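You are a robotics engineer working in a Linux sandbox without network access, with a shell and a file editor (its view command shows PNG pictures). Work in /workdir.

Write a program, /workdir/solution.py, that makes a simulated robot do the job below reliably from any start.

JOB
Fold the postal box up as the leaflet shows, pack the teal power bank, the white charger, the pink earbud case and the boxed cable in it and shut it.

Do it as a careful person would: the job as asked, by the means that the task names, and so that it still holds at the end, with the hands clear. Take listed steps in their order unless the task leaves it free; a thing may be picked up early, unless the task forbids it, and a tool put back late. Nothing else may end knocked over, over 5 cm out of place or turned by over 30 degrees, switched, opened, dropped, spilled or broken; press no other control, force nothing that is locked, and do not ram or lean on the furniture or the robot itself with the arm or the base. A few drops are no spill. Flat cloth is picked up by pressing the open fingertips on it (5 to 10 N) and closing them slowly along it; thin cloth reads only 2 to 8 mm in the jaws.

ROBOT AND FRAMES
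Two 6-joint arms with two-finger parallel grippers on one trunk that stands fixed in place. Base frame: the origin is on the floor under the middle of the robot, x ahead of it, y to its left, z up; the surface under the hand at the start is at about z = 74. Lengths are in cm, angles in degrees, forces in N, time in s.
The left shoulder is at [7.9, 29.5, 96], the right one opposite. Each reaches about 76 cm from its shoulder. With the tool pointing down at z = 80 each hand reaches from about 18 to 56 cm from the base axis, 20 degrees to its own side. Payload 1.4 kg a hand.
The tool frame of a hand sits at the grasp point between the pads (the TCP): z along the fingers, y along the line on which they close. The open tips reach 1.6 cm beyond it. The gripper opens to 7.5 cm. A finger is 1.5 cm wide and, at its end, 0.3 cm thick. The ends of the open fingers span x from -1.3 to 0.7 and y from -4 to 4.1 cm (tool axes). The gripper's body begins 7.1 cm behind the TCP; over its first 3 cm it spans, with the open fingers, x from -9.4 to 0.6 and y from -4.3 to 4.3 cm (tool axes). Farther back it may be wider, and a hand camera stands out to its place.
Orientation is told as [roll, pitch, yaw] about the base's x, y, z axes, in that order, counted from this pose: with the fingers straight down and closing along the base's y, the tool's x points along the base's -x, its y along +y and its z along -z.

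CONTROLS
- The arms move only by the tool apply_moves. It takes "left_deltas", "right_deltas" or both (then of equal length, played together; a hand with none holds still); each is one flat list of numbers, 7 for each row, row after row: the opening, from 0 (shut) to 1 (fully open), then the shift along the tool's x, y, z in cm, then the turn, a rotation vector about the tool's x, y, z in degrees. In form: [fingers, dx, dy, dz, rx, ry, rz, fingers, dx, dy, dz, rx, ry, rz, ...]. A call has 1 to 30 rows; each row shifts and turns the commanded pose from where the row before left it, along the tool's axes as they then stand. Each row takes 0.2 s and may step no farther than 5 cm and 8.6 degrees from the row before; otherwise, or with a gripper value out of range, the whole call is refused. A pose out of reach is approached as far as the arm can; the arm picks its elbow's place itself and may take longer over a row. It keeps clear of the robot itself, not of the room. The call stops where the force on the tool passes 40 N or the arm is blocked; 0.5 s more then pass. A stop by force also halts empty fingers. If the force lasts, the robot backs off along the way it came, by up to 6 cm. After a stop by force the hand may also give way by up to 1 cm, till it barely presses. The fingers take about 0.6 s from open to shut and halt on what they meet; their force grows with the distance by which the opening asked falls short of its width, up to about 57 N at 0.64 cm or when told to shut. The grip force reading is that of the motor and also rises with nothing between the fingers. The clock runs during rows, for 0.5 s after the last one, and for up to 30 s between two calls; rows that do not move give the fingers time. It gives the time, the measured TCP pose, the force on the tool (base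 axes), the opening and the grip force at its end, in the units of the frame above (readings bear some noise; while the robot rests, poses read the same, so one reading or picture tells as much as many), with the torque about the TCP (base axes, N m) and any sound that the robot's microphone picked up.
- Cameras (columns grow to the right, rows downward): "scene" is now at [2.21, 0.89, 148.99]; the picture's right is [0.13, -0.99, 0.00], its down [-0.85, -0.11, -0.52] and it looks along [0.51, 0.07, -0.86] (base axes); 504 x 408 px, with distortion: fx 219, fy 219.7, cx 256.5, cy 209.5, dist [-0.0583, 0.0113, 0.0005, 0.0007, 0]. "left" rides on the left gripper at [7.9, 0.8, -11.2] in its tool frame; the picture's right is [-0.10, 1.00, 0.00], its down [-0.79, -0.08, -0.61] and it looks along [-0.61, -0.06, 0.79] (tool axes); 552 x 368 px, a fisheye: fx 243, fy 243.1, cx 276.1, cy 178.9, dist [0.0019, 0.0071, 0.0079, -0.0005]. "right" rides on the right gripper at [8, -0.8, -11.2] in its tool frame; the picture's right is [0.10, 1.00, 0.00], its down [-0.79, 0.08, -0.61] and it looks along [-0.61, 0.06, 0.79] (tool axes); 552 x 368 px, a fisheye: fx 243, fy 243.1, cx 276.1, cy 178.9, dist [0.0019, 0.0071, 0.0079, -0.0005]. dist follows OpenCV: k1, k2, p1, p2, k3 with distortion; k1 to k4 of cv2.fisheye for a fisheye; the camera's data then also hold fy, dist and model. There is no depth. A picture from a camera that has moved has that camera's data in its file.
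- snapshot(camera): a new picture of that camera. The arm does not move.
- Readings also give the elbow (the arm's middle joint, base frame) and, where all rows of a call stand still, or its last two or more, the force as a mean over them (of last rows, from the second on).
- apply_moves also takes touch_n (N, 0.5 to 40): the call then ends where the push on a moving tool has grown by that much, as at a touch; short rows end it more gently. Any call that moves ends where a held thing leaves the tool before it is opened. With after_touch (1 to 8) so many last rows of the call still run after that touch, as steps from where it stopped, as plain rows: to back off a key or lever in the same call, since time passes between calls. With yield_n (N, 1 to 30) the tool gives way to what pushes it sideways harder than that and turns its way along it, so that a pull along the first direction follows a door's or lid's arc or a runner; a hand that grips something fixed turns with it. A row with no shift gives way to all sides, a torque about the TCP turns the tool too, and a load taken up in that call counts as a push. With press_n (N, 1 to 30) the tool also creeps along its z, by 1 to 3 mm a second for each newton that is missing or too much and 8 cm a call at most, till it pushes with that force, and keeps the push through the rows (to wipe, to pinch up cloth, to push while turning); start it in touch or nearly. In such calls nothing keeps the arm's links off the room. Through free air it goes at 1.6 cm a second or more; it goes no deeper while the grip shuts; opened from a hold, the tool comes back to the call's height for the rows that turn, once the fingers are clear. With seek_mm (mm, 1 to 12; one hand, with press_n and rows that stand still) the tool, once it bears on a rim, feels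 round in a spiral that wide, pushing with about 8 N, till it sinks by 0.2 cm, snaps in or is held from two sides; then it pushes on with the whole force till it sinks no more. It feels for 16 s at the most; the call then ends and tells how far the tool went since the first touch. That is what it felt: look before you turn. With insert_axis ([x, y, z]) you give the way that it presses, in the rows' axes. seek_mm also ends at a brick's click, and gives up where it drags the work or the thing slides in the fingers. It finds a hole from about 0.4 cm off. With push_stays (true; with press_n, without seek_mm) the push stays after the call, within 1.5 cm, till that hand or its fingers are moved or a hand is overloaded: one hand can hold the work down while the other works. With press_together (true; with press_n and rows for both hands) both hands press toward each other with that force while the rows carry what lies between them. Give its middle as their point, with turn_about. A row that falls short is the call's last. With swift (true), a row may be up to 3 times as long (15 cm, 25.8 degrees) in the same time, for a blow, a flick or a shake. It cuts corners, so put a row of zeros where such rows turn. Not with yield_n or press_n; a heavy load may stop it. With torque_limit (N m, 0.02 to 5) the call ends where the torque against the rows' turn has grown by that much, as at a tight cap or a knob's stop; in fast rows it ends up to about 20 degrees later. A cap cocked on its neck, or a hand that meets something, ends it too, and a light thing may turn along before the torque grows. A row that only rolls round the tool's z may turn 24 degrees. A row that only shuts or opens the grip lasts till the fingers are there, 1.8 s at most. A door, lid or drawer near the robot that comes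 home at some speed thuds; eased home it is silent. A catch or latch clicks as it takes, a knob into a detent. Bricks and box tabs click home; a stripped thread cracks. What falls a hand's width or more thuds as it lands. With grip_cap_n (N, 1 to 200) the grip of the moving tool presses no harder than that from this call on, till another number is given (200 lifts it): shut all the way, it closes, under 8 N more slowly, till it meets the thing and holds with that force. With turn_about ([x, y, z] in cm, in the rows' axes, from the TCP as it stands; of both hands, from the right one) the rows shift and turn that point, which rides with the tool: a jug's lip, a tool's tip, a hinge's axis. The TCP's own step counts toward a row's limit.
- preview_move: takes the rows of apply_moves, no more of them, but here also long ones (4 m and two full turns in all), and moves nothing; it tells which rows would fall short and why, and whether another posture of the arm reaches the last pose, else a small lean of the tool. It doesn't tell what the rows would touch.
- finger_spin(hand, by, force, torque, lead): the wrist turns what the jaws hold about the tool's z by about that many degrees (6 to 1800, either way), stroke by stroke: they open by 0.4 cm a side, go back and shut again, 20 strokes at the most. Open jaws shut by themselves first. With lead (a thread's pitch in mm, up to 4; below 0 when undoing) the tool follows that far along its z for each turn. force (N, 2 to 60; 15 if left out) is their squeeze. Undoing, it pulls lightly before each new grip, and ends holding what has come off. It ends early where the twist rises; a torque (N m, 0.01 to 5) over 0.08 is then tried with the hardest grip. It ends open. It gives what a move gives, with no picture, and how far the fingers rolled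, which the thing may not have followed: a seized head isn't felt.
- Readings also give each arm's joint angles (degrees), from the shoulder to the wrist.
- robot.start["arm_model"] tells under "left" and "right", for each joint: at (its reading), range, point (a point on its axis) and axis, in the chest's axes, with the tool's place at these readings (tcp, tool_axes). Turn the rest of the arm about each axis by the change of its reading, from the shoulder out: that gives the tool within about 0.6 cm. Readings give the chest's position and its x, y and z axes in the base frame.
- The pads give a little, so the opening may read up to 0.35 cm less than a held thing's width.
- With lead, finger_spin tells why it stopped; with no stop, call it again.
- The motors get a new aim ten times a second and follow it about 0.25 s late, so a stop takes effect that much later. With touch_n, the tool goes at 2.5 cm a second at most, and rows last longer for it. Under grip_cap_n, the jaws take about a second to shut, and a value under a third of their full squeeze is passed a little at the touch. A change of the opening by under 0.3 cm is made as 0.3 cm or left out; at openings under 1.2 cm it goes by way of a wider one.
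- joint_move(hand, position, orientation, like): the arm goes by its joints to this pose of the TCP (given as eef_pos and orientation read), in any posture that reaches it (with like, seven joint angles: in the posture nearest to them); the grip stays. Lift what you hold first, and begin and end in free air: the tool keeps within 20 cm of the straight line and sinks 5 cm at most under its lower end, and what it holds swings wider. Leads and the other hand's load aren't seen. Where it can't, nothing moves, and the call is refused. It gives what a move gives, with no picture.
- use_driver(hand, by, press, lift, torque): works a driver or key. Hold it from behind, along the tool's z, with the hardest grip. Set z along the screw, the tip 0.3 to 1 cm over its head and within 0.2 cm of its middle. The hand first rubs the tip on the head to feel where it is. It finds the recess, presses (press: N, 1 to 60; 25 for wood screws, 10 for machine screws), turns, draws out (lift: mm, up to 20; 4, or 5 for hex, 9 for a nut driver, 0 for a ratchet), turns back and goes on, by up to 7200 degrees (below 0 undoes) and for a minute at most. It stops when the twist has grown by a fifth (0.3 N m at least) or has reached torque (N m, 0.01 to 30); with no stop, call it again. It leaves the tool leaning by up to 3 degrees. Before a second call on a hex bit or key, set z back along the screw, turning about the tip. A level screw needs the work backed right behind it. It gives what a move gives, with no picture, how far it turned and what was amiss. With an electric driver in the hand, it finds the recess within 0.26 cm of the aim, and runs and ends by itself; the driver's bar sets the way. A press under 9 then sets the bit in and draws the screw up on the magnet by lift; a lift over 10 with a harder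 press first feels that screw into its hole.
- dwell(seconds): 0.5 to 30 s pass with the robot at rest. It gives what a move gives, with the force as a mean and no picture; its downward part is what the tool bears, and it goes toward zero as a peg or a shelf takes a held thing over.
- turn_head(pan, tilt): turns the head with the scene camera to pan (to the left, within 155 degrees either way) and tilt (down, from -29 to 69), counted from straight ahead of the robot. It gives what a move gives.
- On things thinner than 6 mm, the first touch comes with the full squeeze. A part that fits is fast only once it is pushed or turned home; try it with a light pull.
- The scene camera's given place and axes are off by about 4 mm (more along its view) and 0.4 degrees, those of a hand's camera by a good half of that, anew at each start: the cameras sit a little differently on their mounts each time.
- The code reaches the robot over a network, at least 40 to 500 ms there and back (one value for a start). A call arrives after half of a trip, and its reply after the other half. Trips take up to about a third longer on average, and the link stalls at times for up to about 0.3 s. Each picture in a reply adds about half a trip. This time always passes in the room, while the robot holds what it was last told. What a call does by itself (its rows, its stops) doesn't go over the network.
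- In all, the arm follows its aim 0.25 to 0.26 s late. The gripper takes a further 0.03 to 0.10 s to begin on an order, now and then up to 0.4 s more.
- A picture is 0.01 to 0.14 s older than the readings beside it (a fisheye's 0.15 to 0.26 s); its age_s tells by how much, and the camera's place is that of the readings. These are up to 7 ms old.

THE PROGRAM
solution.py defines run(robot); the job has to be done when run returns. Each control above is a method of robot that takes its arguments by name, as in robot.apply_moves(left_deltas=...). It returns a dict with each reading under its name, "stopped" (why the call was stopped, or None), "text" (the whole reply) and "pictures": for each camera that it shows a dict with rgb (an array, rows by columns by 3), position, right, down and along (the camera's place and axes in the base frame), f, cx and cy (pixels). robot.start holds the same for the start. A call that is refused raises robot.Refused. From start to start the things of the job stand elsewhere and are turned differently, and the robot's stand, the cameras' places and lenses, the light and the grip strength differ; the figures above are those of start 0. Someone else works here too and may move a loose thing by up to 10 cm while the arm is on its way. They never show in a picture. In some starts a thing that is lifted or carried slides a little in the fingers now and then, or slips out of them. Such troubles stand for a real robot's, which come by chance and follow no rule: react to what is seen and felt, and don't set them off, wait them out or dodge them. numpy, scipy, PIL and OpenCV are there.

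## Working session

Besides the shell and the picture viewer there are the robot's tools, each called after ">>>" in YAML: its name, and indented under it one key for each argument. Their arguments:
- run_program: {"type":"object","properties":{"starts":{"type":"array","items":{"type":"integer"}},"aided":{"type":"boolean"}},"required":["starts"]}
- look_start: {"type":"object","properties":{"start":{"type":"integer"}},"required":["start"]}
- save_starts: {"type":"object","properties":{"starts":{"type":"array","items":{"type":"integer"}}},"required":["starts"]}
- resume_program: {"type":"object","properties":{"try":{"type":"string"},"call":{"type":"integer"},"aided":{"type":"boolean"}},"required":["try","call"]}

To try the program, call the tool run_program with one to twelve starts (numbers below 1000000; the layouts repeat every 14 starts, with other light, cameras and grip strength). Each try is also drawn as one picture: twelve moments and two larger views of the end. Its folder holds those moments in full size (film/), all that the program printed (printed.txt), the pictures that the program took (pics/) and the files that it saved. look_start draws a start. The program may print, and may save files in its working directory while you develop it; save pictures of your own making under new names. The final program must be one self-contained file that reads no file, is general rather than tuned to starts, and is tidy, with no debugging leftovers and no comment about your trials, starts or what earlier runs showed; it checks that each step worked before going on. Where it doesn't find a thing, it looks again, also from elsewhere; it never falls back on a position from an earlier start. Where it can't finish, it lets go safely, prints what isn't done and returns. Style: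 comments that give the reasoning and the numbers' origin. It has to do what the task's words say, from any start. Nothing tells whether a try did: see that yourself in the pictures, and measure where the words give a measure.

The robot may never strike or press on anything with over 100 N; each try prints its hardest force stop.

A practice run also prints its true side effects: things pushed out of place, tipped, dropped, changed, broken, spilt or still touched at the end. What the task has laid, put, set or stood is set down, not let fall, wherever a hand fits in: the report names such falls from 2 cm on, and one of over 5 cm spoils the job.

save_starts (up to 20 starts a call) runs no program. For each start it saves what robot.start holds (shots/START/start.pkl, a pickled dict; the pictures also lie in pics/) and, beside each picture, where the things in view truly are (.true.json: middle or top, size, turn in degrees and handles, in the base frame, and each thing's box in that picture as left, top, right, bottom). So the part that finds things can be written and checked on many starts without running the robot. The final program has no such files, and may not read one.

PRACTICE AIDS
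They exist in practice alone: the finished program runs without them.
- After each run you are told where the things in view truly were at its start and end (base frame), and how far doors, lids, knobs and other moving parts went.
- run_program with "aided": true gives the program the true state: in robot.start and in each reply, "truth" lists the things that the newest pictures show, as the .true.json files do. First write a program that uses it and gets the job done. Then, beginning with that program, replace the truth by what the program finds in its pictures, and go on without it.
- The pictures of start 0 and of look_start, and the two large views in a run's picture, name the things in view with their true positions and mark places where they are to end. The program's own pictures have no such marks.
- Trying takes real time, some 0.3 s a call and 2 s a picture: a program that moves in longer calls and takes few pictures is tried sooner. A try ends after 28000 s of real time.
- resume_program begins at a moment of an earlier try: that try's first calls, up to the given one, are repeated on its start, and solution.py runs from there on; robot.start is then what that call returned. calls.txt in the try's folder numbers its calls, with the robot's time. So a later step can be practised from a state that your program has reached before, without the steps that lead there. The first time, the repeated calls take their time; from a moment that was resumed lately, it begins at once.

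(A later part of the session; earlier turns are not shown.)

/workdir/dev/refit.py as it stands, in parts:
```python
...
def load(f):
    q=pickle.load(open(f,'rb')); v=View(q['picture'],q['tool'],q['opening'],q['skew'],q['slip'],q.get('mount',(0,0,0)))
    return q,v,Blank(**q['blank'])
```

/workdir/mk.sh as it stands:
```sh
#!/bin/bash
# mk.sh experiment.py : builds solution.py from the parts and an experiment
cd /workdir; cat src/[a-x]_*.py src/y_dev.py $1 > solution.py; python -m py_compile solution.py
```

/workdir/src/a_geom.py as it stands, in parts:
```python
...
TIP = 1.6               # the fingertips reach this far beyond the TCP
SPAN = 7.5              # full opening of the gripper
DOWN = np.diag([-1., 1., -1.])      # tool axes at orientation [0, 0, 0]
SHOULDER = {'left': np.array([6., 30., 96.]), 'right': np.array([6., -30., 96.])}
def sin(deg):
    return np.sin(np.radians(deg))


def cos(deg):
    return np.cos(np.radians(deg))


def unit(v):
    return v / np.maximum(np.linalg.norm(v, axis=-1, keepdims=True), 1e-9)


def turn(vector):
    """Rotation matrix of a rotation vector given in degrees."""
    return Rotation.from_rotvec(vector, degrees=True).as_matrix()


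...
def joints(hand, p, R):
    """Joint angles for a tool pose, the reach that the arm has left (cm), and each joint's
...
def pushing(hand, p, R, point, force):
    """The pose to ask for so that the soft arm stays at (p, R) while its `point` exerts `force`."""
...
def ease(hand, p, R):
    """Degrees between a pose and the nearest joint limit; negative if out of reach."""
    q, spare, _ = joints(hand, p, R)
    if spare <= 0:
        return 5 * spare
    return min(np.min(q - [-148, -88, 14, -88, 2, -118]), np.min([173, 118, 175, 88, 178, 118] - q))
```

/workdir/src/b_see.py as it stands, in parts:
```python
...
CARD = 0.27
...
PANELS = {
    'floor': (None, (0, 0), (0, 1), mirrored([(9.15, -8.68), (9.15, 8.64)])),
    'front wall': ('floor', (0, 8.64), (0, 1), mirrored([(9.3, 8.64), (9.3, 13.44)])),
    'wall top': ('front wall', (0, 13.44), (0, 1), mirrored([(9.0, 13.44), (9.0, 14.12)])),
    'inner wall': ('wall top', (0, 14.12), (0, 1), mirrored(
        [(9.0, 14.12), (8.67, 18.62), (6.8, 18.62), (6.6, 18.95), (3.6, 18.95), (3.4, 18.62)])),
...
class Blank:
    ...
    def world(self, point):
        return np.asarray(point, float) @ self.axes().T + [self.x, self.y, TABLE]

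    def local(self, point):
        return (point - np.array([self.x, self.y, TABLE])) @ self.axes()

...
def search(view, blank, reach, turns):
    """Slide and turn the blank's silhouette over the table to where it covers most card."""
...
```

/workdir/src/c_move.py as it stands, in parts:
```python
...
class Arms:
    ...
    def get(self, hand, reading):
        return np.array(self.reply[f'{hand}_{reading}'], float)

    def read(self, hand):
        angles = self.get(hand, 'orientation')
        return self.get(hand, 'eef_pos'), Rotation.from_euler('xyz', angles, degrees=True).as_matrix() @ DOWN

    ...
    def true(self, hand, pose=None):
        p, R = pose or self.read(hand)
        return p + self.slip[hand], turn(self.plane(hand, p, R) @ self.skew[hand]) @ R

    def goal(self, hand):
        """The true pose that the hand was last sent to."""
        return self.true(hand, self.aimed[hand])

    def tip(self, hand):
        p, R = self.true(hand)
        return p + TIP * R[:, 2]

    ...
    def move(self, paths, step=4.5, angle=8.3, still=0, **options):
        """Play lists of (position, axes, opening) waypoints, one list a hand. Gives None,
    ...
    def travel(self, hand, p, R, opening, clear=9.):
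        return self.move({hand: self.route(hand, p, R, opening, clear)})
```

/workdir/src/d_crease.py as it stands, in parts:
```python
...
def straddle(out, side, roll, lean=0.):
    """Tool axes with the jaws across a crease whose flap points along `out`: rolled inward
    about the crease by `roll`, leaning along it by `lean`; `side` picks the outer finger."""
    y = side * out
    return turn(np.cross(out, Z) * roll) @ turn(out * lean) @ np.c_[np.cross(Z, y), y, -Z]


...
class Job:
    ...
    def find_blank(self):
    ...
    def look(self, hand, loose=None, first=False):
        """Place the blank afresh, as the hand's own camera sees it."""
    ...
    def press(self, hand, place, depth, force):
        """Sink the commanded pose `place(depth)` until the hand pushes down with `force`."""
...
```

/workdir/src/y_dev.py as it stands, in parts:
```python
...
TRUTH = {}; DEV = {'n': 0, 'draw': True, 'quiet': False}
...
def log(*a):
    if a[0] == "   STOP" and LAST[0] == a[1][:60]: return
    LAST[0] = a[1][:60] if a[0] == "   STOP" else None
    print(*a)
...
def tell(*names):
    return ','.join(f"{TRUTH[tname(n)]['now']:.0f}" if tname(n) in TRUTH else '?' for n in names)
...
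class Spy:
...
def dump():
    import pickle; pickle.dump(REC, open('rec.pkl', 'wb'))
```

```bash
cd /workdir; cat > dev/selfc.py <<'EOF'
import pickle,re,collections,numpy as np
from scipy.optimize import least_squares
exec(open('/workdir/src/a_geom.py').read())
np.set_printoptions(suppress=True,linewidth=200,precision=2)
d=pickle.load(open('runs/038_start0/pv.pkl','rb'))
B=[];OK=[];body=[]
for h,P,O,w,t in d:
    o='left' if h=='right' else 'right'
    m=re.search(r'row (\d+): ([^;]*); short by ([\d.]+) cm and ([\d.]+)',t)
    if not m: OK.append((h,P[-1],o,O)); continue
    k=int(m[1])-1
    if 'other arm' in m[2] and k>0 and float(m[4])<0.6 and float(m[3])<1.05:
        dirn=unit(P[k-1][0]-P[k][0]); B.append((h,(P[k][0]+dirn*float(m[3]),P[k][1]),o,O,w))
    else: body.append((h,P[k],k,m[2]))
print(len(B),len(OK),collections.Counter((b[3],b[2]==0) for b in body))
def pre(h,p,R):
    pts=joints(h,p,R)[2][0]; return pts[2],pts[3],pts[4],p,R*[1,1 if h=='left' else -1,1]
def stack(L,i): 
    return [np.array(x) for x in zip(*[pre(b[i],*b[i+1]) for b in L])]
A1,A2=stack(B,0),stack(B,2)
def caps(S,x):
    E,J4,W,p,R=S; T=lambda v:p+R@np.array(v)
    return [(E,J4,x[0]),(J4,W,x[1]),(W,T([x[2],0,x[3]]),x[4]),(T([x[5],0,x[6]]),T([x[7],0,x[8]]),x[9]),(T([x[10],x[11],x[12]]),T([x[13],0,x[14]]),x[15])]
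def seg(a,b,c,e):
    best=1e9
    for t in np.linspace(0,1,9):
        q=a+t*(b-a); s=np.clip(np.sum((q-c)*(e-c),-1)/(np.sum((e-c)**2,-1)+1e-9),0,1)
        best=np.minimum(best,np.linalg.norm(q-c-s[:,None]*(e-c),axis=-1))
    return best
def gap(x,A1=A1,A2=A2,which=False):
    G=np.array([seg(a,b,c,e)-r-s for a,b,r in caps(A1,x) for c,e,s in caps(A2,x)])
    return G.argmin(0) if which else G.min(0)
best=None;rng=np.random.default_rng(0)
x0=np.array([4.5,4.5,-4.4,-9,5.5,-3,-7,0,0,3,8,0.8,-11.2,2,-12,3.5])
for n in range(6):
    r=least_squares(lambda x:np.r_[gap(x),0.05*(x-x0)],x0+rng.normal(0,1,len(x0))*(n>0),loss='soft_l1',f_scale=0.4,max_nfev=60)
    if best is None or r.cost<best.cost: best=r
print(best.x); g=gap(best.x); print(np.percentile(g,[1,5,25,50,75,95,99]))
print(collections.Counter(divmod(int(k),5) for k in gap(best.x,which=True)).most_common(12))
print('open',np.mean(g[[b[4]>1 for b in B]]),np.mean(g[[b[4]<1 for b in B]]))
print(np.sort(gap(best.x,stack(OK,0),stack(OK,2)))[:20])
for b in body[:14]: print(b[0],b[1][0].round(),joints(b[0],*b[1])[0].round(),b[2],b[3][-20:])
EOF
python dev/selfc.py
```

```text
378 214 Counter({("the arm would meet the robot's body", True): 276, ('the arm would meet the other arm', False): 116, ('the arm would meet the other arm', True): 13, ("the arm would meet the robot's body", False): 3})
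[  1.59   6.74  -4.82 -16.45   6.67  -2.86  -7.21   0.57   0.66   0.82  11.27   1.21  -7.12  -2.27  -5.51   0.8 ]
[-2.14 -1.3  -0.55  0.02  0.51  1.39  2.46]
[((2, 2), 118), ((2, 1), 103), ((1, 2), 63), ((1, 1), 45), ((4, 2), 11), ((4, 4), 10), ((3, 3), 9), ((2, 4), 8), ((4, 1), 6), ((4, 3), 3), ((3, 4), 2)]
open 0.018136467406271506 0.015511000213746459
[-2.75 -1.71 -1.53 -1.51 -1.45 -1.42 -1.39 -1.37 -1.35 -1.35 -1.33 -1.32 -1.31 -1.31 -1.31 -1.31 -1.3  -1.3  -1.28 -1.27]
right [33. -1. 88.] [ 42.  31.  87.  54.  71. -30.] 24 d meet the other arm
right [34.  0. 87.] [ 42.  31.  89.  50.  66. -49.] 25 d meet the other arm
right [  6. -10.  88.] [ 81. -34. 154.  44.  95. 106.] 0 eet the robot's body
right [42.  2. 86.] [ 42.  30.  97.  26.  76. -67.] 20 d meet the other arm
right [ 11. -16.  89.] [ 38. -53. 160.  52.  76.  63.] 0 eet the robot's body
right [ 2.  3. 87.] [ 88.   8. 122.  36.  89.  83.] 0 eet the robot's body
right [ 22. -23.  85.] [ -5. -20. 155.  33.  67.  26.] 0 eet the robot's body
right [ 4. -4. 92.] [ 92. -25. 141.  29.  92.  31.] 0 eet the robot's body
right [  7. -11.  89.] [ 89. -46. 159.  30.  97.  25.] 0 eet the robot's body
right [ 7.  2. 83.] [ 82.  -0. 158. -14.  94. 112.] 0 eet the robot's body
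left [ 7.  0. 85.] [ 98.  -2. 143.  10. 100. -32.] 0 eet the robot's body
left [ 7. -3. 85.] [ 74.  14. 123.  35.  77.  75.] 0 eet the robot's body
left [20. -3. 86.] [ 52.   6. 144.   1.  71. 112.] 0 eet the robot's body
left [ 7. -2. 82.] [ 98.   9. 137.   7. 109.   3.] 0 eet the robot's body
```

```bash
cd /workdir; cat > dev/selfc.py <<'EOF'
import pickle,re,collections,numpy as np
from scipy.optimize import least_squares
exec(open('/workdir/src/a_geom.py').read())
np.set_printoptions(suppress=True,linewidth=200,precision=2)
d=pickle.load(open('runs/038_start0/pv.pkl','rb'))
B=[];OK=[];sh=[]
for h,P,O,w,t in d:
    o='left' if h=='right' else 'right'
    m=re.search(r'row (\d+): ([^;]*); short by ([\d.]+) cm and ([\d.]+)',t)
    if not m: OK.append((h,P[-1],o,O)); continue
    k=int(m[1])-1
    if 'other arm' in m[2] and k>0:
        sh.append((float(m[3]),float(m[4])))
        dirn=unit(P[k-1][0]-P[k][0]); B.append((h,(P[k][0]+dirn*0.5,P[k][1]),o,O,w))
print(collections.Counter(sh).most_common(12))
def pre(h,p,R):
    pts=joints(h,p,R)[2][0]; return pts[2],pts[3],pts[4],p,R*[1,1 if h=='left' else -1,1]
def stack(L,i): 
    return [np.array(x) for x in zip(*[pre(b[i],*b[i+1]) for b in L])]
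A1,A2=stack(B,0),stack(B,2);O1,O2=stack(OK,0),stack(OK,2)
def caps(S,x):
    E,J4,W,p,R=S; T=lambda v:p+R@np.array(v)
    return [(E,J4,x[0]),(J4,W,x[1]),(W,T([x[2],0,x[3]]),x[4]),(T([x[5],0,x[6]]),T([x[7],0,x[8]]),x[9]),(T([x[10],x[11],x[12]]),T([x[13],0,x[14]]),x[15]),(T([x[16],0,x[17]]),T([x[18],0,x[19]]),x[20])]
def seg(a,b,c,e):
    best=1e9
    for t in np.linspace(0,1,9):
        q=a+t*(b-a); s=np.clip(np.sum((q-c)*(e-c),-1)/(np.sum((e-c)**2,-1)+1e-9),0,1)
        best=np.minimum(best,np.linalg.norm(q-c-s[:,None]*(e-c),axis=-1))
    return best
def gap(x,A1=A1,A2=A2,which=False):
    G=np.array([seg(a,b,c,e)-r-s for a,b,r in caps(A1,x) for c,e,s in caps(A2,x)])
    return G.argmin(0) if which else G.min(0)
best=None;rng=np.random.default_rng(0)
x0=np.array([4.5,5.5,-4.4,-12,5.5,-3,-7,0,0,2,8,0.8,-11.2,6,-12,3.5,-4.4,-9,-4.4,-12,5])
for n in range(5):
    r=least_squares(lambda x:np.r_[gap(x),np.minimum(gap(x,O1,O2),0),0.1*(x-x0)],x0+rng.normal(0,1,len(x0))*(n>0),loss='soft_l1',f_scale=0.5,max_nfev=40)
    if best is None or r.cost<best.cost: best=r
print(best.x); g=gap(best.x); print(np.percentile(g,[1,5,25,50,75,95,99]))
print(collections.Counter(divmod(int(k),6) for k in gap(best.x,which=True)).most_common(12))
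print(np.sort(gap(best.x,O1,O2))[:20])
Bx=turn(Z*-4);c=np.array([42.5,-13.1,74]);RL=Bx@turn(X*-35)@DOWN;RR=Bx@np.c_[[0,-1,0],[-1,0,0],[0,0,-1]]
T=[('left',(c+Bx@[2.66,5.11,10.88]-1.6*RL[:,2],RL),'right',(c+Bx@[-12,-3,6],RR))]
print(gap(best.x,stack(T,0),stack(T,2)),divmod(gap(best.x,stack(T,0),stack(T,2),True),6))
EOF
python dev/selfc.py
```

```text
[((0.4, 0.0), 66), ((0.5, 0.0), 58), ((0.9, 0.0), 53), ((0.8, 0.0), 52), ((1.1, 0.0), 50), ((1.0, 0.0), 49), ((0.7, 0.0), 49), ((0.6, 0.0), 48), ((1.2, 0.0), 43), ((1.3, 0.0), 23), ((0.3, 0.0), 3)]
[  0.47  -0.17  -4.88 -17.18   6.69  -3.58 -28.48   0.43   3.51   0.56  14.63  -9.31 -18.09  19.16 -17.22   0.23  -2.68 -10.95  -5.02 -12.84   4.61]
[-2.17 -1.36 -0.48  0.02  0.57  1.46  2.3 ]
[((2, 2), 360), ((3, 3), 35), ((5, 5), 27), ((4, 2), 25), ((2, 4), 21), ((2, 5), 11), ((5, 2), 9), ((0, 4), 3), ((4, 0), 3)]
[-1.6  -1.55 -0.75 -0.7  -0.63 -0.58 -0.55 -0.48 -0.42 -0.41 -0.39 -0.38 -0.33 -0.31 -0.26 -0.25 -0.23 -0.22 -0.2  -0.19]
[4.56] (array([4]), array([2]))
```

```bash
cd /workdir; cat > dev/selfc.py <<'EOF'
import pickle,re,collections,numpy as np
from scipy.optimize import least_squares
exec(open('/workdir/src/a_geom.py').read())
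np.set_printoptions(suppress=True,linewidth=200,precision=1)
d=pickle.load(open('runs/038_start0/pv.pkl','rb'))
B=[];OK=[]
for h,P,O,w,t in d:
    o='left' if h=='right' else 'right'
    m=re.search(r'row (\d+): ([^;]*); short by ([\d.]+) cm and ([\d.]+)',t)
    if not m: OK.append((h,P[-1],o,O)); continue
    k=int(m[1])-1
    if 'other arm' in m[2] and k>0:
        dirn=unit(P[k-1][0]-P[k][0]); B.append((h,(P[k][0]+dirn*(float(m[3])-.3),P[k][1]),o,O,w)); OK.append((h,P[k-1],o,O))
def pre(h,p,R):
    pts,ax=joints(h,p,R)[2]; z=R[:,2]; u4=unit(pts[4]-pts[3]); f=unit(pts[3]-pts[2])
    return np.array([pts[3],pts[4],p]),np.array([np.c_[f,ax[1],np.cross(f,ax[1])],np.c_[u4,ax[1],np.cross(u4,ax[1])],R*[1,1 if h=='left' else -1,1]])
def stack(L,i): 
    return [np.array(x) for x in zip(*[pre(b[i],*b[i+1]) for b in L])]
A1,A2=stack(B,0),stack(B,2);O1,O2=stack(OK,0),stack(OK,2)
S0=[(0,-6,0,4,4),(0,-14,0,6,4),(0,0,0,0,5),(1,-3,0,0,5),(1,0,0,3,5),(1,0,0,-3,5),(2,-4.4,0,-16.6,5),(2,-4.4,0,-11,5),(2,-4.4,3,-8,3),(2,-4.4,-3,-8,3),(2,-2.5,0,-4,2.5),(2,0,0,0,1.5),(2,8,.8,-11.2,3),(2,3,0,-12,2)]
link=[s[0] for s in S0]; x0=np.array([s[1:] for s in S0],float).ravel()
def sph(A,x):
    x=x.reshape(-1,4); return A[0][:,link]+np.einsum('nkij,kj->nki',A[1][:,link],x[:,:3]),x[:,3]
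def gap(x,A1=A1,A2=A2,which=False,soft=0):
    a,r=sph(A1,x);b,_=sph(A2,x); G=(np.linalg.norm(a[:,:,None]-b[:,None],axis=-1)-r[:,None]-r).reshape(len(a),-1)
    if which: return G.argmin(1)
    m=G.min(1)
    return m-soft*np.log(np.exp((m[:,None]-G)/soft).sum(1)) if soft else m
x=x0
for soft in (0.7,0.3,0.1):
    x=least_squares(lambda x:np.r_[gap(x,soft=soft),np.minimum(gap(x,O1,O2),0),0.12*(x-x0)],x,loss='soft_l1',f_scale=0.5,max_nfev=40).x
g=gap(x); print(np.percentile(g,[1,5,25,50,75,95,99]))
w=gap(x,which=True); cnt=np.bincount(np.r_[w//len(S0),w%len(S0)],minlength=len(S0))
for l,s,c in zip(link,x.reshape(-1,4),cnt): print(l,s,c)
Bx=turn(Z*-4);c=np.array([42.5,-13.1,74]);RL=Bx@turn(X*-35)@DOWN;RR=Bx@np.c_[[0,-1,0],[-1,0,0],[0,0,-1]]
T=[('left',(c+Bx@[2.66,5.11,10.88]-1.6*RL[:,2],RL),'right',(c+Bx@[-12,-3,6],RR))]
print(gap(x,stack(T,0),stack(T,2)),divmod(gap(x,stack(T,0),stack(T,2),True),len(S0)))
pickle.dump((link,x),open('dev/selfc.pkl','wb'))
EOF
python dev/selfc.py; head -30 runs/036_start0/calls.txt | cut -c1-150
```

```text
[-0.8 -0.5 -0.2  0.1  0.3  0.8  1.2]
0 [-2.8  5.6  2.   1.9] 12
0 [-14.  -0.   6.   4.] 0
0 [ 1.7 -0.  -1.1  4.7] 107
1 [-5.4  0.4 -3.1  3.2] 23
1 [ 0.4 -0.1  6.7  3.3] 631
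1 [-1.9  0.  -0.4  3.6] 36
2 [ -4.7   0.2 -15.1   3.3] 37
2 [-10.2  -0.1  -9.6   0.4] 20
2 [-6.8  6.4 -9.9  0.4] 8
2 [-6.6 -5.3 -8.1  0.7] 22
2 [-2.6 -0.6 -6.3  2.1] 9
2 [ 0.9 -0.8  1.2  0.4] 34
2 [  9.2   0.4 -12.2   0.7] 33
2 [  3.9  -0.8 -12.    0.6] 16
[3.5] (array([12]), array([4]))
1 0.1 s snapshot
2 1.4 s dwell
3 1.6 s snapshot
4 2.9 s dwell
5 3.0 s snapshot
6 6.5 s apply_moves
7 9.0 s apply_moves
8 10.2 s apply_moves
9 11.0 s apply_moves
10 12.0 s apply_moves
11 13.1 s dwell
12 13.3 s snapshot
13 14.2 s apply_moves
14 15.3 s apply_moves
15 16.1 s apply_moves
16 16.9 s apply_moves
17 17.7 s apply_moves
18 18.6 s apply_moves
19 19.4 s apply_moves
20 20.2 s apply_moves
21 21.0 s apply_moves
22 21.8 s apply_moves
23 22.6 s apply_moves
24 23.5 s apply_moves
25 23.6 s snapshot
26 24.5 s apply_moves
27 25.3 s apply_moves
28 26.4 s dwell
29 26.5 s snapshot
30 27.5 s apply_moves
```

```bash
cd /workdir; cat >> src/a_geom.py <<'EOF'
# Balls that stand for an arm where the robot keeps the two apart, fitted to preview_move's
# answers: link (0 forearm, 1 wrist, 2 hand), centre in that link's axes, radius.
BALLS = np.array([(0, -2.8, 5.6, 2, 1.9), (0, -8, 0, 4, 3.5), (0, 1.7, 0, -1.1, 4.7), (1, -5.4, 0, -3.1, 3.2),
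                  (1, 0.4, 0, 6.7, 3.4), (1, -1.9, 0, -0.4, 3.6), (2, -4.7, 0, -15.1, 3.3), (2, -8, 0, -9.6, 2.6),
                  (2, -6.7, 5.3, -9, 1.2), (2, -6.7, -5.3, -9, 1.2), (2, -2.6, 0, -6.3, 2.8), (2, 0, 0, 0.5, 1.3),
                  (2, 8.5, 0, -12, 2), (2, 3.9, 0, -12, 1.2)])


def balls(hand, p, R):
    points, axes = joints(hand, p, R)[2]
    links = [(points[k], np.c_[a, axes[1], np.cross(a, axes[1])])
             for k in (3, 4) for a in [unit(points[k] - points[k - 1])]] + [(p, R)]
    return np.array([links[int(b[0])][0] + links[int(b[0])][1] @ b[1:4] for b in BALLS])


def gap(one, other):
    """Room (cm) between two arms, each given by its balls; `other` may hold many poses."""
    return np.min(np.linalg.norm(one[:, None] - other[..., None, :, :], axis=-1) - BALLS[:, 4] - BALLS[:, 4:])


EOF
python - <<'EOF'
s=open('/workdir/tmp/e.py').read()
open('/workdir/dev/e_preview.py','w').write(s)
EOF
cat > tmp/e.py <<'EOF'
def best_hold(job, hand, spot, others):
    other = 'left' if hand == 'right' else 'right'
    O = np.array([balls(other, p, R) for p, R, *_ in others]); tip = job.blank.world([*spot, CARD]); best = None
    home = np.degrees(np.arctan2(*(SHOULDER[hand] - tip)[1::-1]))
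    for lean in (20, 30, 38):
        for way in range(-60, 61, 20):
            for spin in range(-90, 91, 30):
                R = turn(np.cross(Z, [cos(home + way), sin(home + way), 0]) * lean) @ turn(Z * (home + 180 + spin)) @ DOWN
                p = tip - TIP * R[:, 2]; s = min(ease(hand, p, R) / 2, joints(hand, p, R)[1], gap(balls(hand, p, R), O), 8) - lean / 30
                if best is None or s > best[0]: best = s, R, (lean, way, spin)
    log('best', round(best[0], 1), best[2]); return best[1]

def hold(job, hand, spot, others, force=25):
    a = job.arms; R = best_hold(job, hand, spot, others)
    at = lambda z: (job.blank.world([*spot, CARD + z]) - TIP * R[:, 2], R, 0)
    a.travel(hand, *at(1.5))
    a.move({hand: [at(-1.5)]}, step=0.3, touch_n=5)
    a.move({hand: [(*a.goal(hand), 0)]}, still=8, press_n=force, insert_axis=[float(x) for x in a.goal(hand)[1].T @ -Z], push_stays=True)
    a.aimed[hand] = a.read(hand)
    log('hold', job.blank.local(a.tip(hand)).round(2), a.get(hand, 'ft_force'))

def trial(job, name, crease, L, along, kind, lean, S, hs, down=4, hand='right', side=1, dry=False):
    a = job.arms; out = np.array([*PANELS[name][2], 0.]); axis = np.cross(out, Z)
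    if kind == 'pad': R0, w, off = straddle(out, side, -lean), SPAN, np.array([0, side * SPAN / 2, TIP])
    if kind == 'back': R0, w, off = straddle(out, side, -lean), 0, np.array([0, -side * 0.28, TIP])
    if kind == 'edge': R0, w, off = turn(axis * -lean) @ np.c_[out, np.cross(out, Z), -Z], 0, np.array([-1.0, 0, TIP])
    def at(o, z, F=0 * Z, w=w):
        B = job.blank; R = B.axes() @ R0; pt = B.world(np.array([*crease, z]) + axis * along + out * o)
        return (*pushing(hand, pt - R @ off, R, pt, B.axes() @ F), w)
    if dry: return [at(L + 1, 4), at(L, 0, -out * S)]
    a.move({hand: [at(L + 1, 4, w=SPAN)]}) ; job.look(hand)
    a.move({hand: [at(L + 1, 1)]}, still=1)
    a.move({hand: [at(L + 0.6, 0.1)]}, step=0.3)
    z = 0.1
    for _ in range(8):
        f = a.get(hand, 'ft_force')[2]
        if f > down: break
        z -= 0.15; a.move({hand: [at(L + 0.6, z)]})
    z0 = z + f / 30
    path = [at(L, z0, -out * S * k - Z * down) for k in (0.3, 0.7, 1, 1)]
    a.move({hand: path}); F1 = a.get(hand, 'ft_force'); t1 = job.blank.local(a.true(hand)[0] + a.true(hand)[1] @ off)
    a.move({hand: [at(np.sqrt(L * L - h * h), z0 + h, -out * S + Z * 1) for h in hs]})
    job.robot.snapshot(camera=hand); t2 = job.blank.local(a.true(hand)[0] + a.true(hand)[1] @ off)
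    log(kind, lean, S, hs, f'z0 {z0:.2f}', F1.round(), t1[[0, 2]].round(2), '->', tell(name), a.get(hand, 'ft_force').round(), t2[[0, 2]].round(2), TRUTH['postal box']['centre'][:2])
    a.move({hand: [at(L + 1.5, z0 + hs[-1]), at(L + 1.5, 3)]})

def run(robot):
    job = Job(Spy(robot)); job.find_blank(); job.look('right', first=True); job.look('left', first=True); DEV.update(quiet=True)
    job.arms.travel('right', job.blank.world([-12, -3, 6]), job.blank.axes() @ straddle(-X, 1, 0), SPAN)
    hold(job, 'left', (5, 0), trial(job, 'near side', (-9.15, 0), 4.85, -1, 'pad', 4, 12, (), dry=True))
    for kind, lean, S, hs in [('pad', 4, 8, (0.4, 1.0)), ('pad', 4, 12, (0.4, 1.0)), ('pad', 8, 10, (0.4, 1.0)), ('pad', 4, 10, (1.0,)), ('back', 12, 10, (0.4, 1.0)), ('back', 0, 10, (0.4, 1.0)), ('edge', 0, 10, (0.4, 1.0)), ('edge', 25, 10, (0.4, 1.0))]:
        trial(job, 'near side', (-9.15, 0), 4.85, -1, kind, lean, S, hs)
    dump()
EOF
./mk.sh tmp/e.py
```

```text
(no output)
```

>>> run_program:
  starts: [0]
  aided: true

```text
start 0: the program ran to its end; ended at 119 s after 138 calls; force stops 0; side effects: none; picture: runs/039_start0/film.png
truly, at the start (base frame, cm): postal box middle [42.1, -12.9, 74.1], turned 176.0 degrees; teal power bank middle [62.7, 11.8, 75.7], turned 148.0 degrees; postal box inside top [42.0, -13.1, 74.3], turned 176.0 degrees; white charger middle [55.9, 16.0, 75.7], turned 148.0 degrees; pink earbud case middle [49.6, 20.0, 75.7], turned 148.0 degrees; boxed cable middle [42.8, 24.2, 75.6], turned 148.0 degrees; postal box right side middle [30.5, -12.1, 74.1], turned to 0.0 degrees (shut 90.0, open 0.0); postal box right front ear middle [31.3, -0.9, 74.1], turned to -0.0 degrees (shut 90.0, open 0.0); postal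 box front wall middle [42.8, -1.8, 74.1], turned to -0.0 degrees (shut 90.0, open 0.0); postal box wall top middle [43.0, 0.9, 74.1], turned to -0.0 degrees (shut 90.0, open 0.0); postal box inner wall middle [43.2, 3.6, 74.1], turned to 0.0 degrees (shut 90.0, open 0.0); postal box right back ear middle [29.8, -23.1, 74.1], turned to 0.0 degrees (shut 90.0, open 0.0); postal box back wall middle [41.3, -23.9, 74.1], turned to -0.0 degrees (shut 90.0, open 0.0); work tray middle [52.9, 18.4, 74.3], turned 148.0 degrees; postal box left side middle [53.6, -13.7, 74.1], turned to 0.0 degrees (shut 90.0, open 0.0); postal box left front ear middle [54.4, -2.5, 74.1], turned to -0.0 degrees (shut 90.0, open 0.0)
truly, at the end (base frame, cm): postal box middle [43.9, -13.1, 74.2], turned 173.0 degrees; teal power bank middle [62.7, 11.8, 75.7], turned 148.0 degrees; postal box inside top [43.9, -13.2, 74.3], turned 173.0 degrees; white charger middle [55.9, 16.0, 75.7], turned 148.0 degrees; pink earbud case middle [49.6, 20.0, 75.7], turned 148.0 degrees; boxed cable middle [42.8, 24.2, 75.6], turned 148.0 degrees; postal box right side middle [32.4, -11.7, 74.2], turned to -0.0 degrees (shut 90.0, open 0.0); postal box front wall middle [45.2, -2.1, 74.2], turned to 0.0 degrees (shut 90.0, open 0.0); postal box wall top middle [45.5, 0.7, 74.2], turned to 0.0 degrees (shut 90.0, open 0.0); postal box right back ear middle [31.2, -22.7, 74.2], turned to 0.0 degrees (shut 90.0, open 0.0); postal box inner wall middle [45.8, 3.3, 74.2], turned to -0.0 degrees (shut 90.0, open 0.0); postal box right front ear middle [33.7, -0.6, 74.2], turned to 0.0 degrees (shut 90.0, open 0.0); postal box left front ear middle [56.7, -3.2, 74.2], turned to 0.0 degrees (shut 90.0, open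 0.0); postal box left side middle [55.4, -14.4, 74.2], turned to 0.0 degrees (shut 90.0, open 0.0); postal box back wall middle [42.6, -24.1, 74.2], turned to -0.0 degrees (shut 90.0, open 0.0); postal box right lid wing middle [30.9, -33.6, 74.2], turned to 0.0 degrees (shut 90.0, open 0.0)
truly, parts that move: postal box right side turns from 90 (shut) to 0 (open) degrees: 0 at the start, 0 to 0 on the way, -0 at the end; postal box right front ear turns from 90 (shut) to 0 (open) degrees: -0 at the start, -0 to -0 on the way, 0 at the end; postal box front wall turns from 90 (shut) to 0 (open) degrees: -0 at the start, -0 to -0 on the way, 0 at the end; postal box wall top turns from 90 (shut) to 0 (open) degrees: -0 at the start, -0 to -0 on the way, 0 at the end; postal box inner wall turns from 90 (shut) to 0 (open) degrees: 0 at the start, 0 to 0 on the way, -0 at the end; postal box right back ear turns from 90 (shut) to 0 (open) degrees: 0 at the start, 0 to 0 on the way, 0 at the end; postal box back wall turns from 90 (shut) to 0 (open) degrees: -0 at the start, -0 to -0 on the way, -0 at the end; postal box left side turns from 90 (shut) to 0 (open) degrees: 0 at the start, 0 to 0 on the way, 0 at the end
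2]
best 0.8 (30, -40, 90)
   STOP left hand out of reach, approached as far as the arm can: row 8 (row 8: the arm would meet the other arm; short by 2.4 cm and 3.0 degrees)
hold [ 0.19  9.53 12.13] [-1.9  0.7 -0.4]
   STOP right hand out of reach, approached as far as the arm can: row 1 (row 1: the arm would meet the other arm; short by 2.0 cm and 4.0 degrees)
pad 4 8 (0.4, 1.0) z0 -1.09 [ 0. -0. -1.] [-15.94   4.62] -> 0 [ 0. -0.  1.] [-15.94   4.62] [42.1, -12.9]
   STOP right hand out of reach, approached as far as the arm can: row 1 (row 1: the arm would meet the other arm; short by 2.5 cm and 3.0 degrees)
pad 4 12 (0.4, 1.0) z0 -1.11 [-0. -0.  0.] [-15.9    4.52] -> 0 [1. 0. 0.] [-15.9    4.52] [42.1, -12.9]
   STOP right hand out of reach, approached as far as the arm can: row 1 (row 1: the arm would meet the other arm; short by 2.4 cm and 3.0 degrees)
pad 8 10 (0.4, 1.0) z0 -1.09 [-0.  0.  0.] [-15.86   4.55] -> 0 [ 0. -1.  0.] [-15.86   4.55] [42.1, -12.9]
   STOP right hand out of reach, approached as far as the arm can: row 1 (row 1: the arm would meet the other arm; short by 2.3 cm and 5.0 degrees)
pad 4 10 (1.0,) z0 -1.10 [-0. -1.  1.] [-15.89   4.5 ] -> 0 [ 1. -0.  1.] [-15.89   4.5 ] [42.1, -12.9]
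   STOP right hand out of reach, approached as far as the arm can: row 1 (row 1: the arm would meet the other arm; short by 2.4 cm and 3.0 degrees)
back 12 10 (0.4, 1.0) z0 -1.10 [ 0. -0.  0.] [-11.7    4.35] -> 0 [-1. -1. -0.] [-11.7    4.35] [42.1, -12.9]
   STOP right hand out of reach, approached as far as the arm can: row 1 (row 1: the arm would meet the other arm; short by 3.2 cm and 7.0 degrees)
back 0 10 (0.4, 1.0) z0 -1.11 [ 1. -0.  0.] [-11.64   4.34] -> 0 [ 0. -0.  1.] [-11.64   4.34] [42.1, -12.9]
   STOP right hand out of reach, approached as far as the arm can: row 1 (row 1: the arm would meet the other arm; short by 3.1 cm and 1.0 degrees)
edge 0 10 (0.4, 1.0) z0 0.13 [-2. -1. -0.] [-11.8    0.05] -> -0 [-1. -0. -1.] [-11.59   0.96] [43.9, -13.1]
  v11 r 0.23 at 41.3,-14.0,-4 err[-2.6 -0.9  3.2] [ 2.5 -3.  -2.4] [-0.2  0.3 -0.1]
   STOP right hand out of reach, approached as far as the arm can: row 1 (row 1: the arm would meet the robot's body; short by 3.4 cm and 1.0 degrees)
edge 25 10 (0.4, 1.0) z0 -1.09 [-1. -0. -0.] [-14.25   3.85] -> -0 [ 0. -0. -0.] [-14.25   3.85] [43.9, -13.1]
   STOP right hand out of reach, approached as far as the arm can: row 1 (row 1: the arm would meet the robot's body; short by 4.4 cm and 3.0 degrees)
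```

```bash
cd /workdir; cp tmp/e.py dev/e_twohand.py; cat > tmp/e.py <<'EOF'
def trial(job, name, crease, L, side, N=25, bias=0., pre=2, rolls=(4.5, 9), lean=0, d=None, hand='right', dwell=False, close=0.32, swift=False):
    a = job.arms; out = np.array([*PANELS[name][2], 0.]); axis = np.cross(out, Z); d = d or 7.0 - L
    def place(inset, roll, w, depth, N=0, share=0.5):
        B = job.blank; R = B.axes() @ straddle(out, side, roll, lean)
        heel = np.array([0, -side * (w / 2 + 0.28), TIP]); spot = B.world(np.array([*crease, CARD - depth]) - out * (inset + 0.28))
        return (*pushing(hand, spot - R @ heel, R, spot + R[:, 1] * side * w * (1 - share), -Z * N), w)
    roll = -2.1
    a.travel(hand, *place(d, roll, SPAN, -3), clear=3); job.look(hand)
    a.move({hand: [place(d, roll, SPAN, -1)]}, step=1.5)
    a.move({hand: [place(d, roll, SPAN, 0), place(d, roll, SPAN, 0, N * 0.7)]}, step=0.3)
    depth = job.press(hand, lambda z: place(d, roll, SPAN, z, N), 0., N); note = ''
    stride, last = 1.2, 0
    for _ in range(7):
        push, twist = (job.blank.axes().T @ a.get(hand, k) for k in ('ft_force', 'ft_torque'))
        inner = 0.5 - (100 * twist @ axis - TIP * push @ out) / (max(push[2], 5) * SPAN)
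        note += f'({roll:.1f} {inner:.1f})'
        if 0.3 < inner < 0.7: break
        way = 1 if inner < 0.5 else -1
        stride /= 2 if way == -last or 0.1 < inner < 0.9 else 1
        roll, last = roll + way * stride, way
        depth += np.radians(way * stride) * SPAN / 2 + np.clip((N - push[2]) / 40, -0.3, 0.3)
        a.move({hand: [place(d, roll, SPAN, depth, N)]})
    roll += bias; depth += np.radians(bias) * SPAN / 2
    w = L + d + 0.1; a.move({hand: [place(d, roll, w, depth, N)]}, still=1)
    st = lambda: f" g{a.get(hand, 'grip_force'):.0f} w{a.get(hand, 'gripper_width'):.2f} F{(job.blank.axes().T @ a.get(hand, 'ft_force')) @ out:.0f},{a.get(hand, 'ft_force')[2]:.0f}"
    note += f' z{depth:.1f}' + st(); path = []; ins = d
    for k in range(pre):
        w -= close; ins -= close * (0.6 if k == 0 else 1); path.append(place(ins, roll, w, depth, N, 0.6))
        if dwell:
            a.move({hand: path}); path = []; note += st(); a.reply.update(job.robot.dwell(seconds=1.5)); note += st()
    for r in rolls:
        w -= close; ins -= close; path.append(place(ins, roll + r, w, depth, N, 1))
    a.move({hand: path}, **({'swift': True, 'angle': 25} if swift else {'angle': 8.5})); job.robot.snapshot(camera=hand)
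    log(f'N{N} b{bias} p{pre} {rolls} l{lean} c{close}', '=>', tell(name), note, '|', st())
    a.move({hand: [place(d, roll + r, SPAN, depth), place(d, roll, SPAN, -2)]})

def run(robot):
    job = Job(Spy(robot)); job.find_blank(); job.look('right', first=True); DEV.update(quiet=True, draw=False)
    W = ('near wing', (-8.74, -23), 3.96, 1)
    trial(job, *W, dwell=True)
    for kw in [dict(), dict(pre=1), dict(bias=-0.7), dict(bias=-0.7, rolls=(0.7, 1.5, 8.5)), dict(N=15), dict(N=32), dict(rolls=(8,)), dict(lean=15), dict(lean=-15)]:
        for k in range(2): trial(job, *W, **kw)
    dump()
EOF
./mk.sh tmp/e.py
```

```text
(no output)
```

>>> run_program:
  starts: [0]
  aided: true

```text
start 0: the program crashed; ended at 151 s after 145 calls; force stops 9, the hardest at 41 N; side effects: return box lid is still touched; picture: runs/040_start0/film.png
truly, at the start (base frame, cm): postal box middle [42.1, -12.9, 74.1], turned 176.0 degrees; teal power bank middle [62.7, 11.8, 75.7], turned 148.0 degrees; postal box inside top [42.0, -13.1, 74.3], turned 176.0 degrees; white charger middle [55.9, 16.0, 75.7], turned 148.0 degrees; pink earbud case middle [49.6, 20.0, 75.7], turned 148.0 degrees; boxed cable middle [42.8, 24.2, 75.6], turned 148.0 degrees; postal box right side middle [30.5, -12.1, 74.1], turned to 0.0 degrees (shut 90.0, open 0.0); postal box right front ear middle [31.3, -0.9, 74.1], turned to -0.0 degrees (shut 90.0, open 0.0); postal box front wall middle [42.8, -1.8, 74.1], turned to -0.0 degrees (shut 90.0, open 0.0); postal box wall top middle [43.0, 0.9, 74.1], turned to -0.0 degrees (shut 90.0, open 0.0); postal box inner wall middle [43.2, 3.6, 74.1], turned to 0.0 degrees (shut 90.0, open 0.0); postal box right back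 ear middle [29.8, -23.1, 74.1], turned to 0.0 degrees (shut 90.0, open 0.0); postal box back wall middle [41.3, -23.9, 74.1], turned to -0.0 degrees (shut 90.0, open 0.0); work tray middle [52.9, 18.4, 74.3], turned 148.0 degrees; postal box left side middle [53.6, -13.7, 74.1], turned to 0.0 degrees (shut 90.0, open 0.0); postal box left front ear middle [54.4, -2.5, 74.1], turned to -0.0 degrees (shut 90.0, open 0.0)
truly, at the end (base frame, cm): postal box middle [40.9, -13.1, 74.2], turned 176.0 degrees; teal power bank middle [62.7, 11.8, 75.7], turned 148.0 degrees; postal box inside top [40.9, -13.3, 74.3], turned 176.0 degrees; white charger middle [55.9, 16.0, 75.7], turned 148.0 degrees; pink earbud case middle [49.6, 20.0, 75.7], turned 148.0 degrees; boxed cable middle [42.8, 24.2, 75.6], turned 148.0 degrees; postal box right lid wing middle [28.8, -34.2, 74.2], turned to 1.1 degrees (shut 90.0, open 0.0); postal box lid middle [39.3, -34.7, 74.1], turned to 0.1 degrees (shut 90.0, open 0.0); postal box right back ear middle [28.6, -23.3, 74.2], turned to 0.2 degrees (shut 90.0, open 0.0); postal box lid flap middle [38.6, -44.8, 74.2], turned to 0.5 degrees (shut 90.0, open 0.0); postal box back wall middle [40.1, -24.2, 74.2], turned to -0.1 degrees (shut 90.0, open 0.0); postal box left lid wing middle [49.8, -35.8, 74.2], turned to 0.6 degrees (shut 90.0, open 0.0); postal box right side middle [29.4, -12.3, 74.2], turned to 0.2 degrees (shut 90.0, open 0.0); postal box left back ear middle [51.6, -25.0, 74.2], turned to 0.1 degrees (shut 90.0, open 0.0); work tray middle [52.9, 18.4, 74.3], turned 148.0 degrees; postal box inner wall middle [42.2, 3.3, 74.2], turned to 0.0 degrees (shut 90.0, open 0.0)
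truly, parts that move: postal box right side turns from 90 (shut) to 0 (open) degrees: 0 at the start, 0 to 0.2 on the way, 0.2 at the end; postal box right front ear turns from 90 (shut) to 0 (open) degrees: -0 at the start, -0 to -0 on the way, -0 at the end; postal box front wall turns from 90 (shut) to 0 (open) degrees: -0 at the start, -0 to -0 on the way, -0 at the end; postal box wall top turns from 90 (shut) to 0 (open) degrees: -0 at the start, -0 to -0 on the way, -0 at the end; postal box inner wall turns from 90 (shut) to 0 (open) degrees: 0 at the start, 0 to 0 on the way, 0 at the end; postal box right back ear turns from 90 (shut) to 0 (open) degrees: 0 at the start, 0 to 0.2 on the way, 0.2 at the end; postal box back wall turns from 90 (shut) to 0 (open) degrees: -0 at the start, -0.4 to -0 on the way, -0.1 at the end; postal box left side turns from 90 (shut) to 0 (open) degrees: 0 at the start, 0 to 0 on the way, 0 at the end
 the me
N25 b0.0 p1 (4.5, 9) l0 c0.32 => 15 (-2.1 1.1)(-3.3 0.1)(-2.7 0.3) z-0.0 g0 w7.13 F0,6 |  g10 w6.35 F2,26
   STOP stopped in row 2 (right hand): the force on the tool passed its limit at 40 N (the readings are from after the stop); the commanded pose is now the me
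N25 b0.0 p1 (4.5, 9) l0 c0.32 => 15 (-2.1 1.1)(-3.3 -0.0)(-2.7 0.6) z-0.0 g0 w7.07 F2,10 |  g22 w6.56 F1,26
   STOP stopped in row 2 (right hand): the force on the tool passed its limit at 40 N (the readings are from after the stop); the commanded pose is now the me
N25 b-0.7 p2 (4.5, 9) l0 c0.32 => 1 (-2.1 1.1)(-3.3 0.3) z-0.1 g3 w7.13 F-0,27 |  g0 w6.80 F0,7
   STOP stopped in row 2 (right hand): the force on the tool passed its limit at 40 N (the readings are from after the stop); the commanded pose is now the me
N25 b-0.7 p2 (4.5, 9) l0 c0.32 => 1 (-2.1 1.1)(-3.3 0.5) z-0.1 g2 w7.10 F1,27 |  g0 w6.78 F-0,7
   STOP stopped in row 1 (right hand): the force on the tool passed its limit at 40 N (the readings are from after the stop); the commanded pose is now the me
N25 b-0.7 p2 (0.7, 1.5, 8.5) l0 c0.32 => 13 (-2.1 1.1)(-3.3 0.2)(-2.7 0.8)(-3.0 0.2)(-2.8 0.3) z-0.2 g0 w7.16 F1,4 |  g16 w5.75 F1,22
   STOP stopped in row 1 (right hand): the force on the tool passed its limit at 40 N (the readings are from after the stop); the commanded pose is now the me
N25 b-0.7 p2 (0.7, 1.5, 8.5) l0 c0.32 => 13 (-2.1 1.1)(-3.3 0.4) z-0.0 g0 w7.10 F0,8 |  g16 w5.81 F2,26
N15 b0.0 p2 (4.5, 9) l0 c0.32 => 14 (-2.1 1.0)(-3.3 0.4) z-0.3 g0 w7.07 F-1,14 |  g9 w5.94 F2,12
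N15 b0.0 p2 (4.5, 9) l0 c0.32 => 13 (-2.1 1.1)(-3.3 -0.0)(-2.7 1.1)(-3.0 1.0)(-3.3 0.7)(-3.4 0.7) z-0.3 g0 w7.07 F-1,16 |  g10 w5.97 F1,15
   STOP stopped in row 2 (right hand): the force on the tool passed its limit at 41 N (the readings are from after the stop); the commanded pose is now the me
Traceback (most recent call last):
  File "solution.py", line 755, in run
    for k in range(2): trial(job, *W, **kw)
                       ~~~~~^^^^^^^^^^^^^^^
  File "solution.py", line 724, in trial
    depth = job.press(hand, lambda z: place(d, roll, SPAN, z, N), 0., N); note = ''
  File "solution.py", line 577, in press
    raise Trouble('the hand was stopped while pressing')
<run_path>.Trouble: the hand was stopped while pressing
```

```bash
cd /workdir; cut -c1-200 runs/040_start0/printed.txt | head -12; tail -n 12 runs/040_start0/calls.txt | cut -c1-100
```

```text
  v1 s 0.88 at 41.7,-12.8,-4 err[-0.4  0.1 -0.1]
  v2 r 0.98 at 42.5,-13.7,-4 err[ 0.4 -0.8 -0. ] [ 2.3 -4.2 -2.5] [-0.2  0.2  0.1]
N25 b0.0 p2 (4.5, 9) l0 c0.32 => 14 (-2.1 0.8)(-2.7 0.0)(-2.4 0.2)(-2.3 0.3)(-2.2 0.3) z0.1 g4 w7.13 F5,26 g17 w7.07 F2,26 g17 w7.07 F3,27 g8 w6.62 F3,25 g8 w6.62 F2,25 |  g13 w5.78 F1,26
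   STOP stopped in row 1 (right hand): the force on the tool passed its limit at 40 N (the readings are from after the stop); the commanded pose is now the me
N25 b0.0 p2 (4.5, 9) l0 c0.32 => 14 (-2.1 0.7)(-2.7 0.0)(-2.4 0.5) z0.1 g0 w7.05 F-0,6 |  g16 w6.08 F2,27
   STOP stopped in row 2 (right hand): the force on the tool passed its limit at 40 N (the readings are from after the stop); the commanded pose is now the me
N25 b0.0 p2 (4.5, 9) l0 c0.32 => 15 (-2.1 1.1)(-3.3 -0.0)(-2.7 0.6) z-0.1 g0 w7.13 F1,6 |  g15 w6.08 F1,26
   STOP stopped in row 2 (right hand): the force on the tool passed its limit at 40 N (the readings are from after the stop); the commanded pose is now the me
N25 b0.0 p1 (4.5, 9) l0 c0.32 => 15 (-2.1 1.1)(-3.3 0.1)(-2.7 0.3) z-0.0 g0 w7.13 F0,6 |  g10 w6.35 F2,26
   STOP stopped in row 2 (right hand): the force on the tool passed its limit at 40 N (the readings are from after the stop); the commanded pose is now the me
N25 b0.0 p1 (4.5, 9) l0 c0.32 => 15 (-2.1 1.1)(-3.3 -0.0)(-2.7 0.6) z-0.0 g0 w7.07 F2,10 |  g22 w6.56 F1,26
   STOP stopped in row 2 (right hand): the force on the tool passed its limit at 40 N (the readings are from after the stop); the commanded pose is now the me
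134 138.9 s apply_moves
135 139.8 s apply_moves
136 140.8 s apply_moves
137 142.2 s apply_moves
138 142.3 s snapshot
139 143.6 s apply_moves
140 144.8 s apply_moves
141 145.9 s dwell
142 146.1 s snapshot
143 147.2 s apply_moves
144 149.5 s apply_moves
145 150.8 s apply_moves
```

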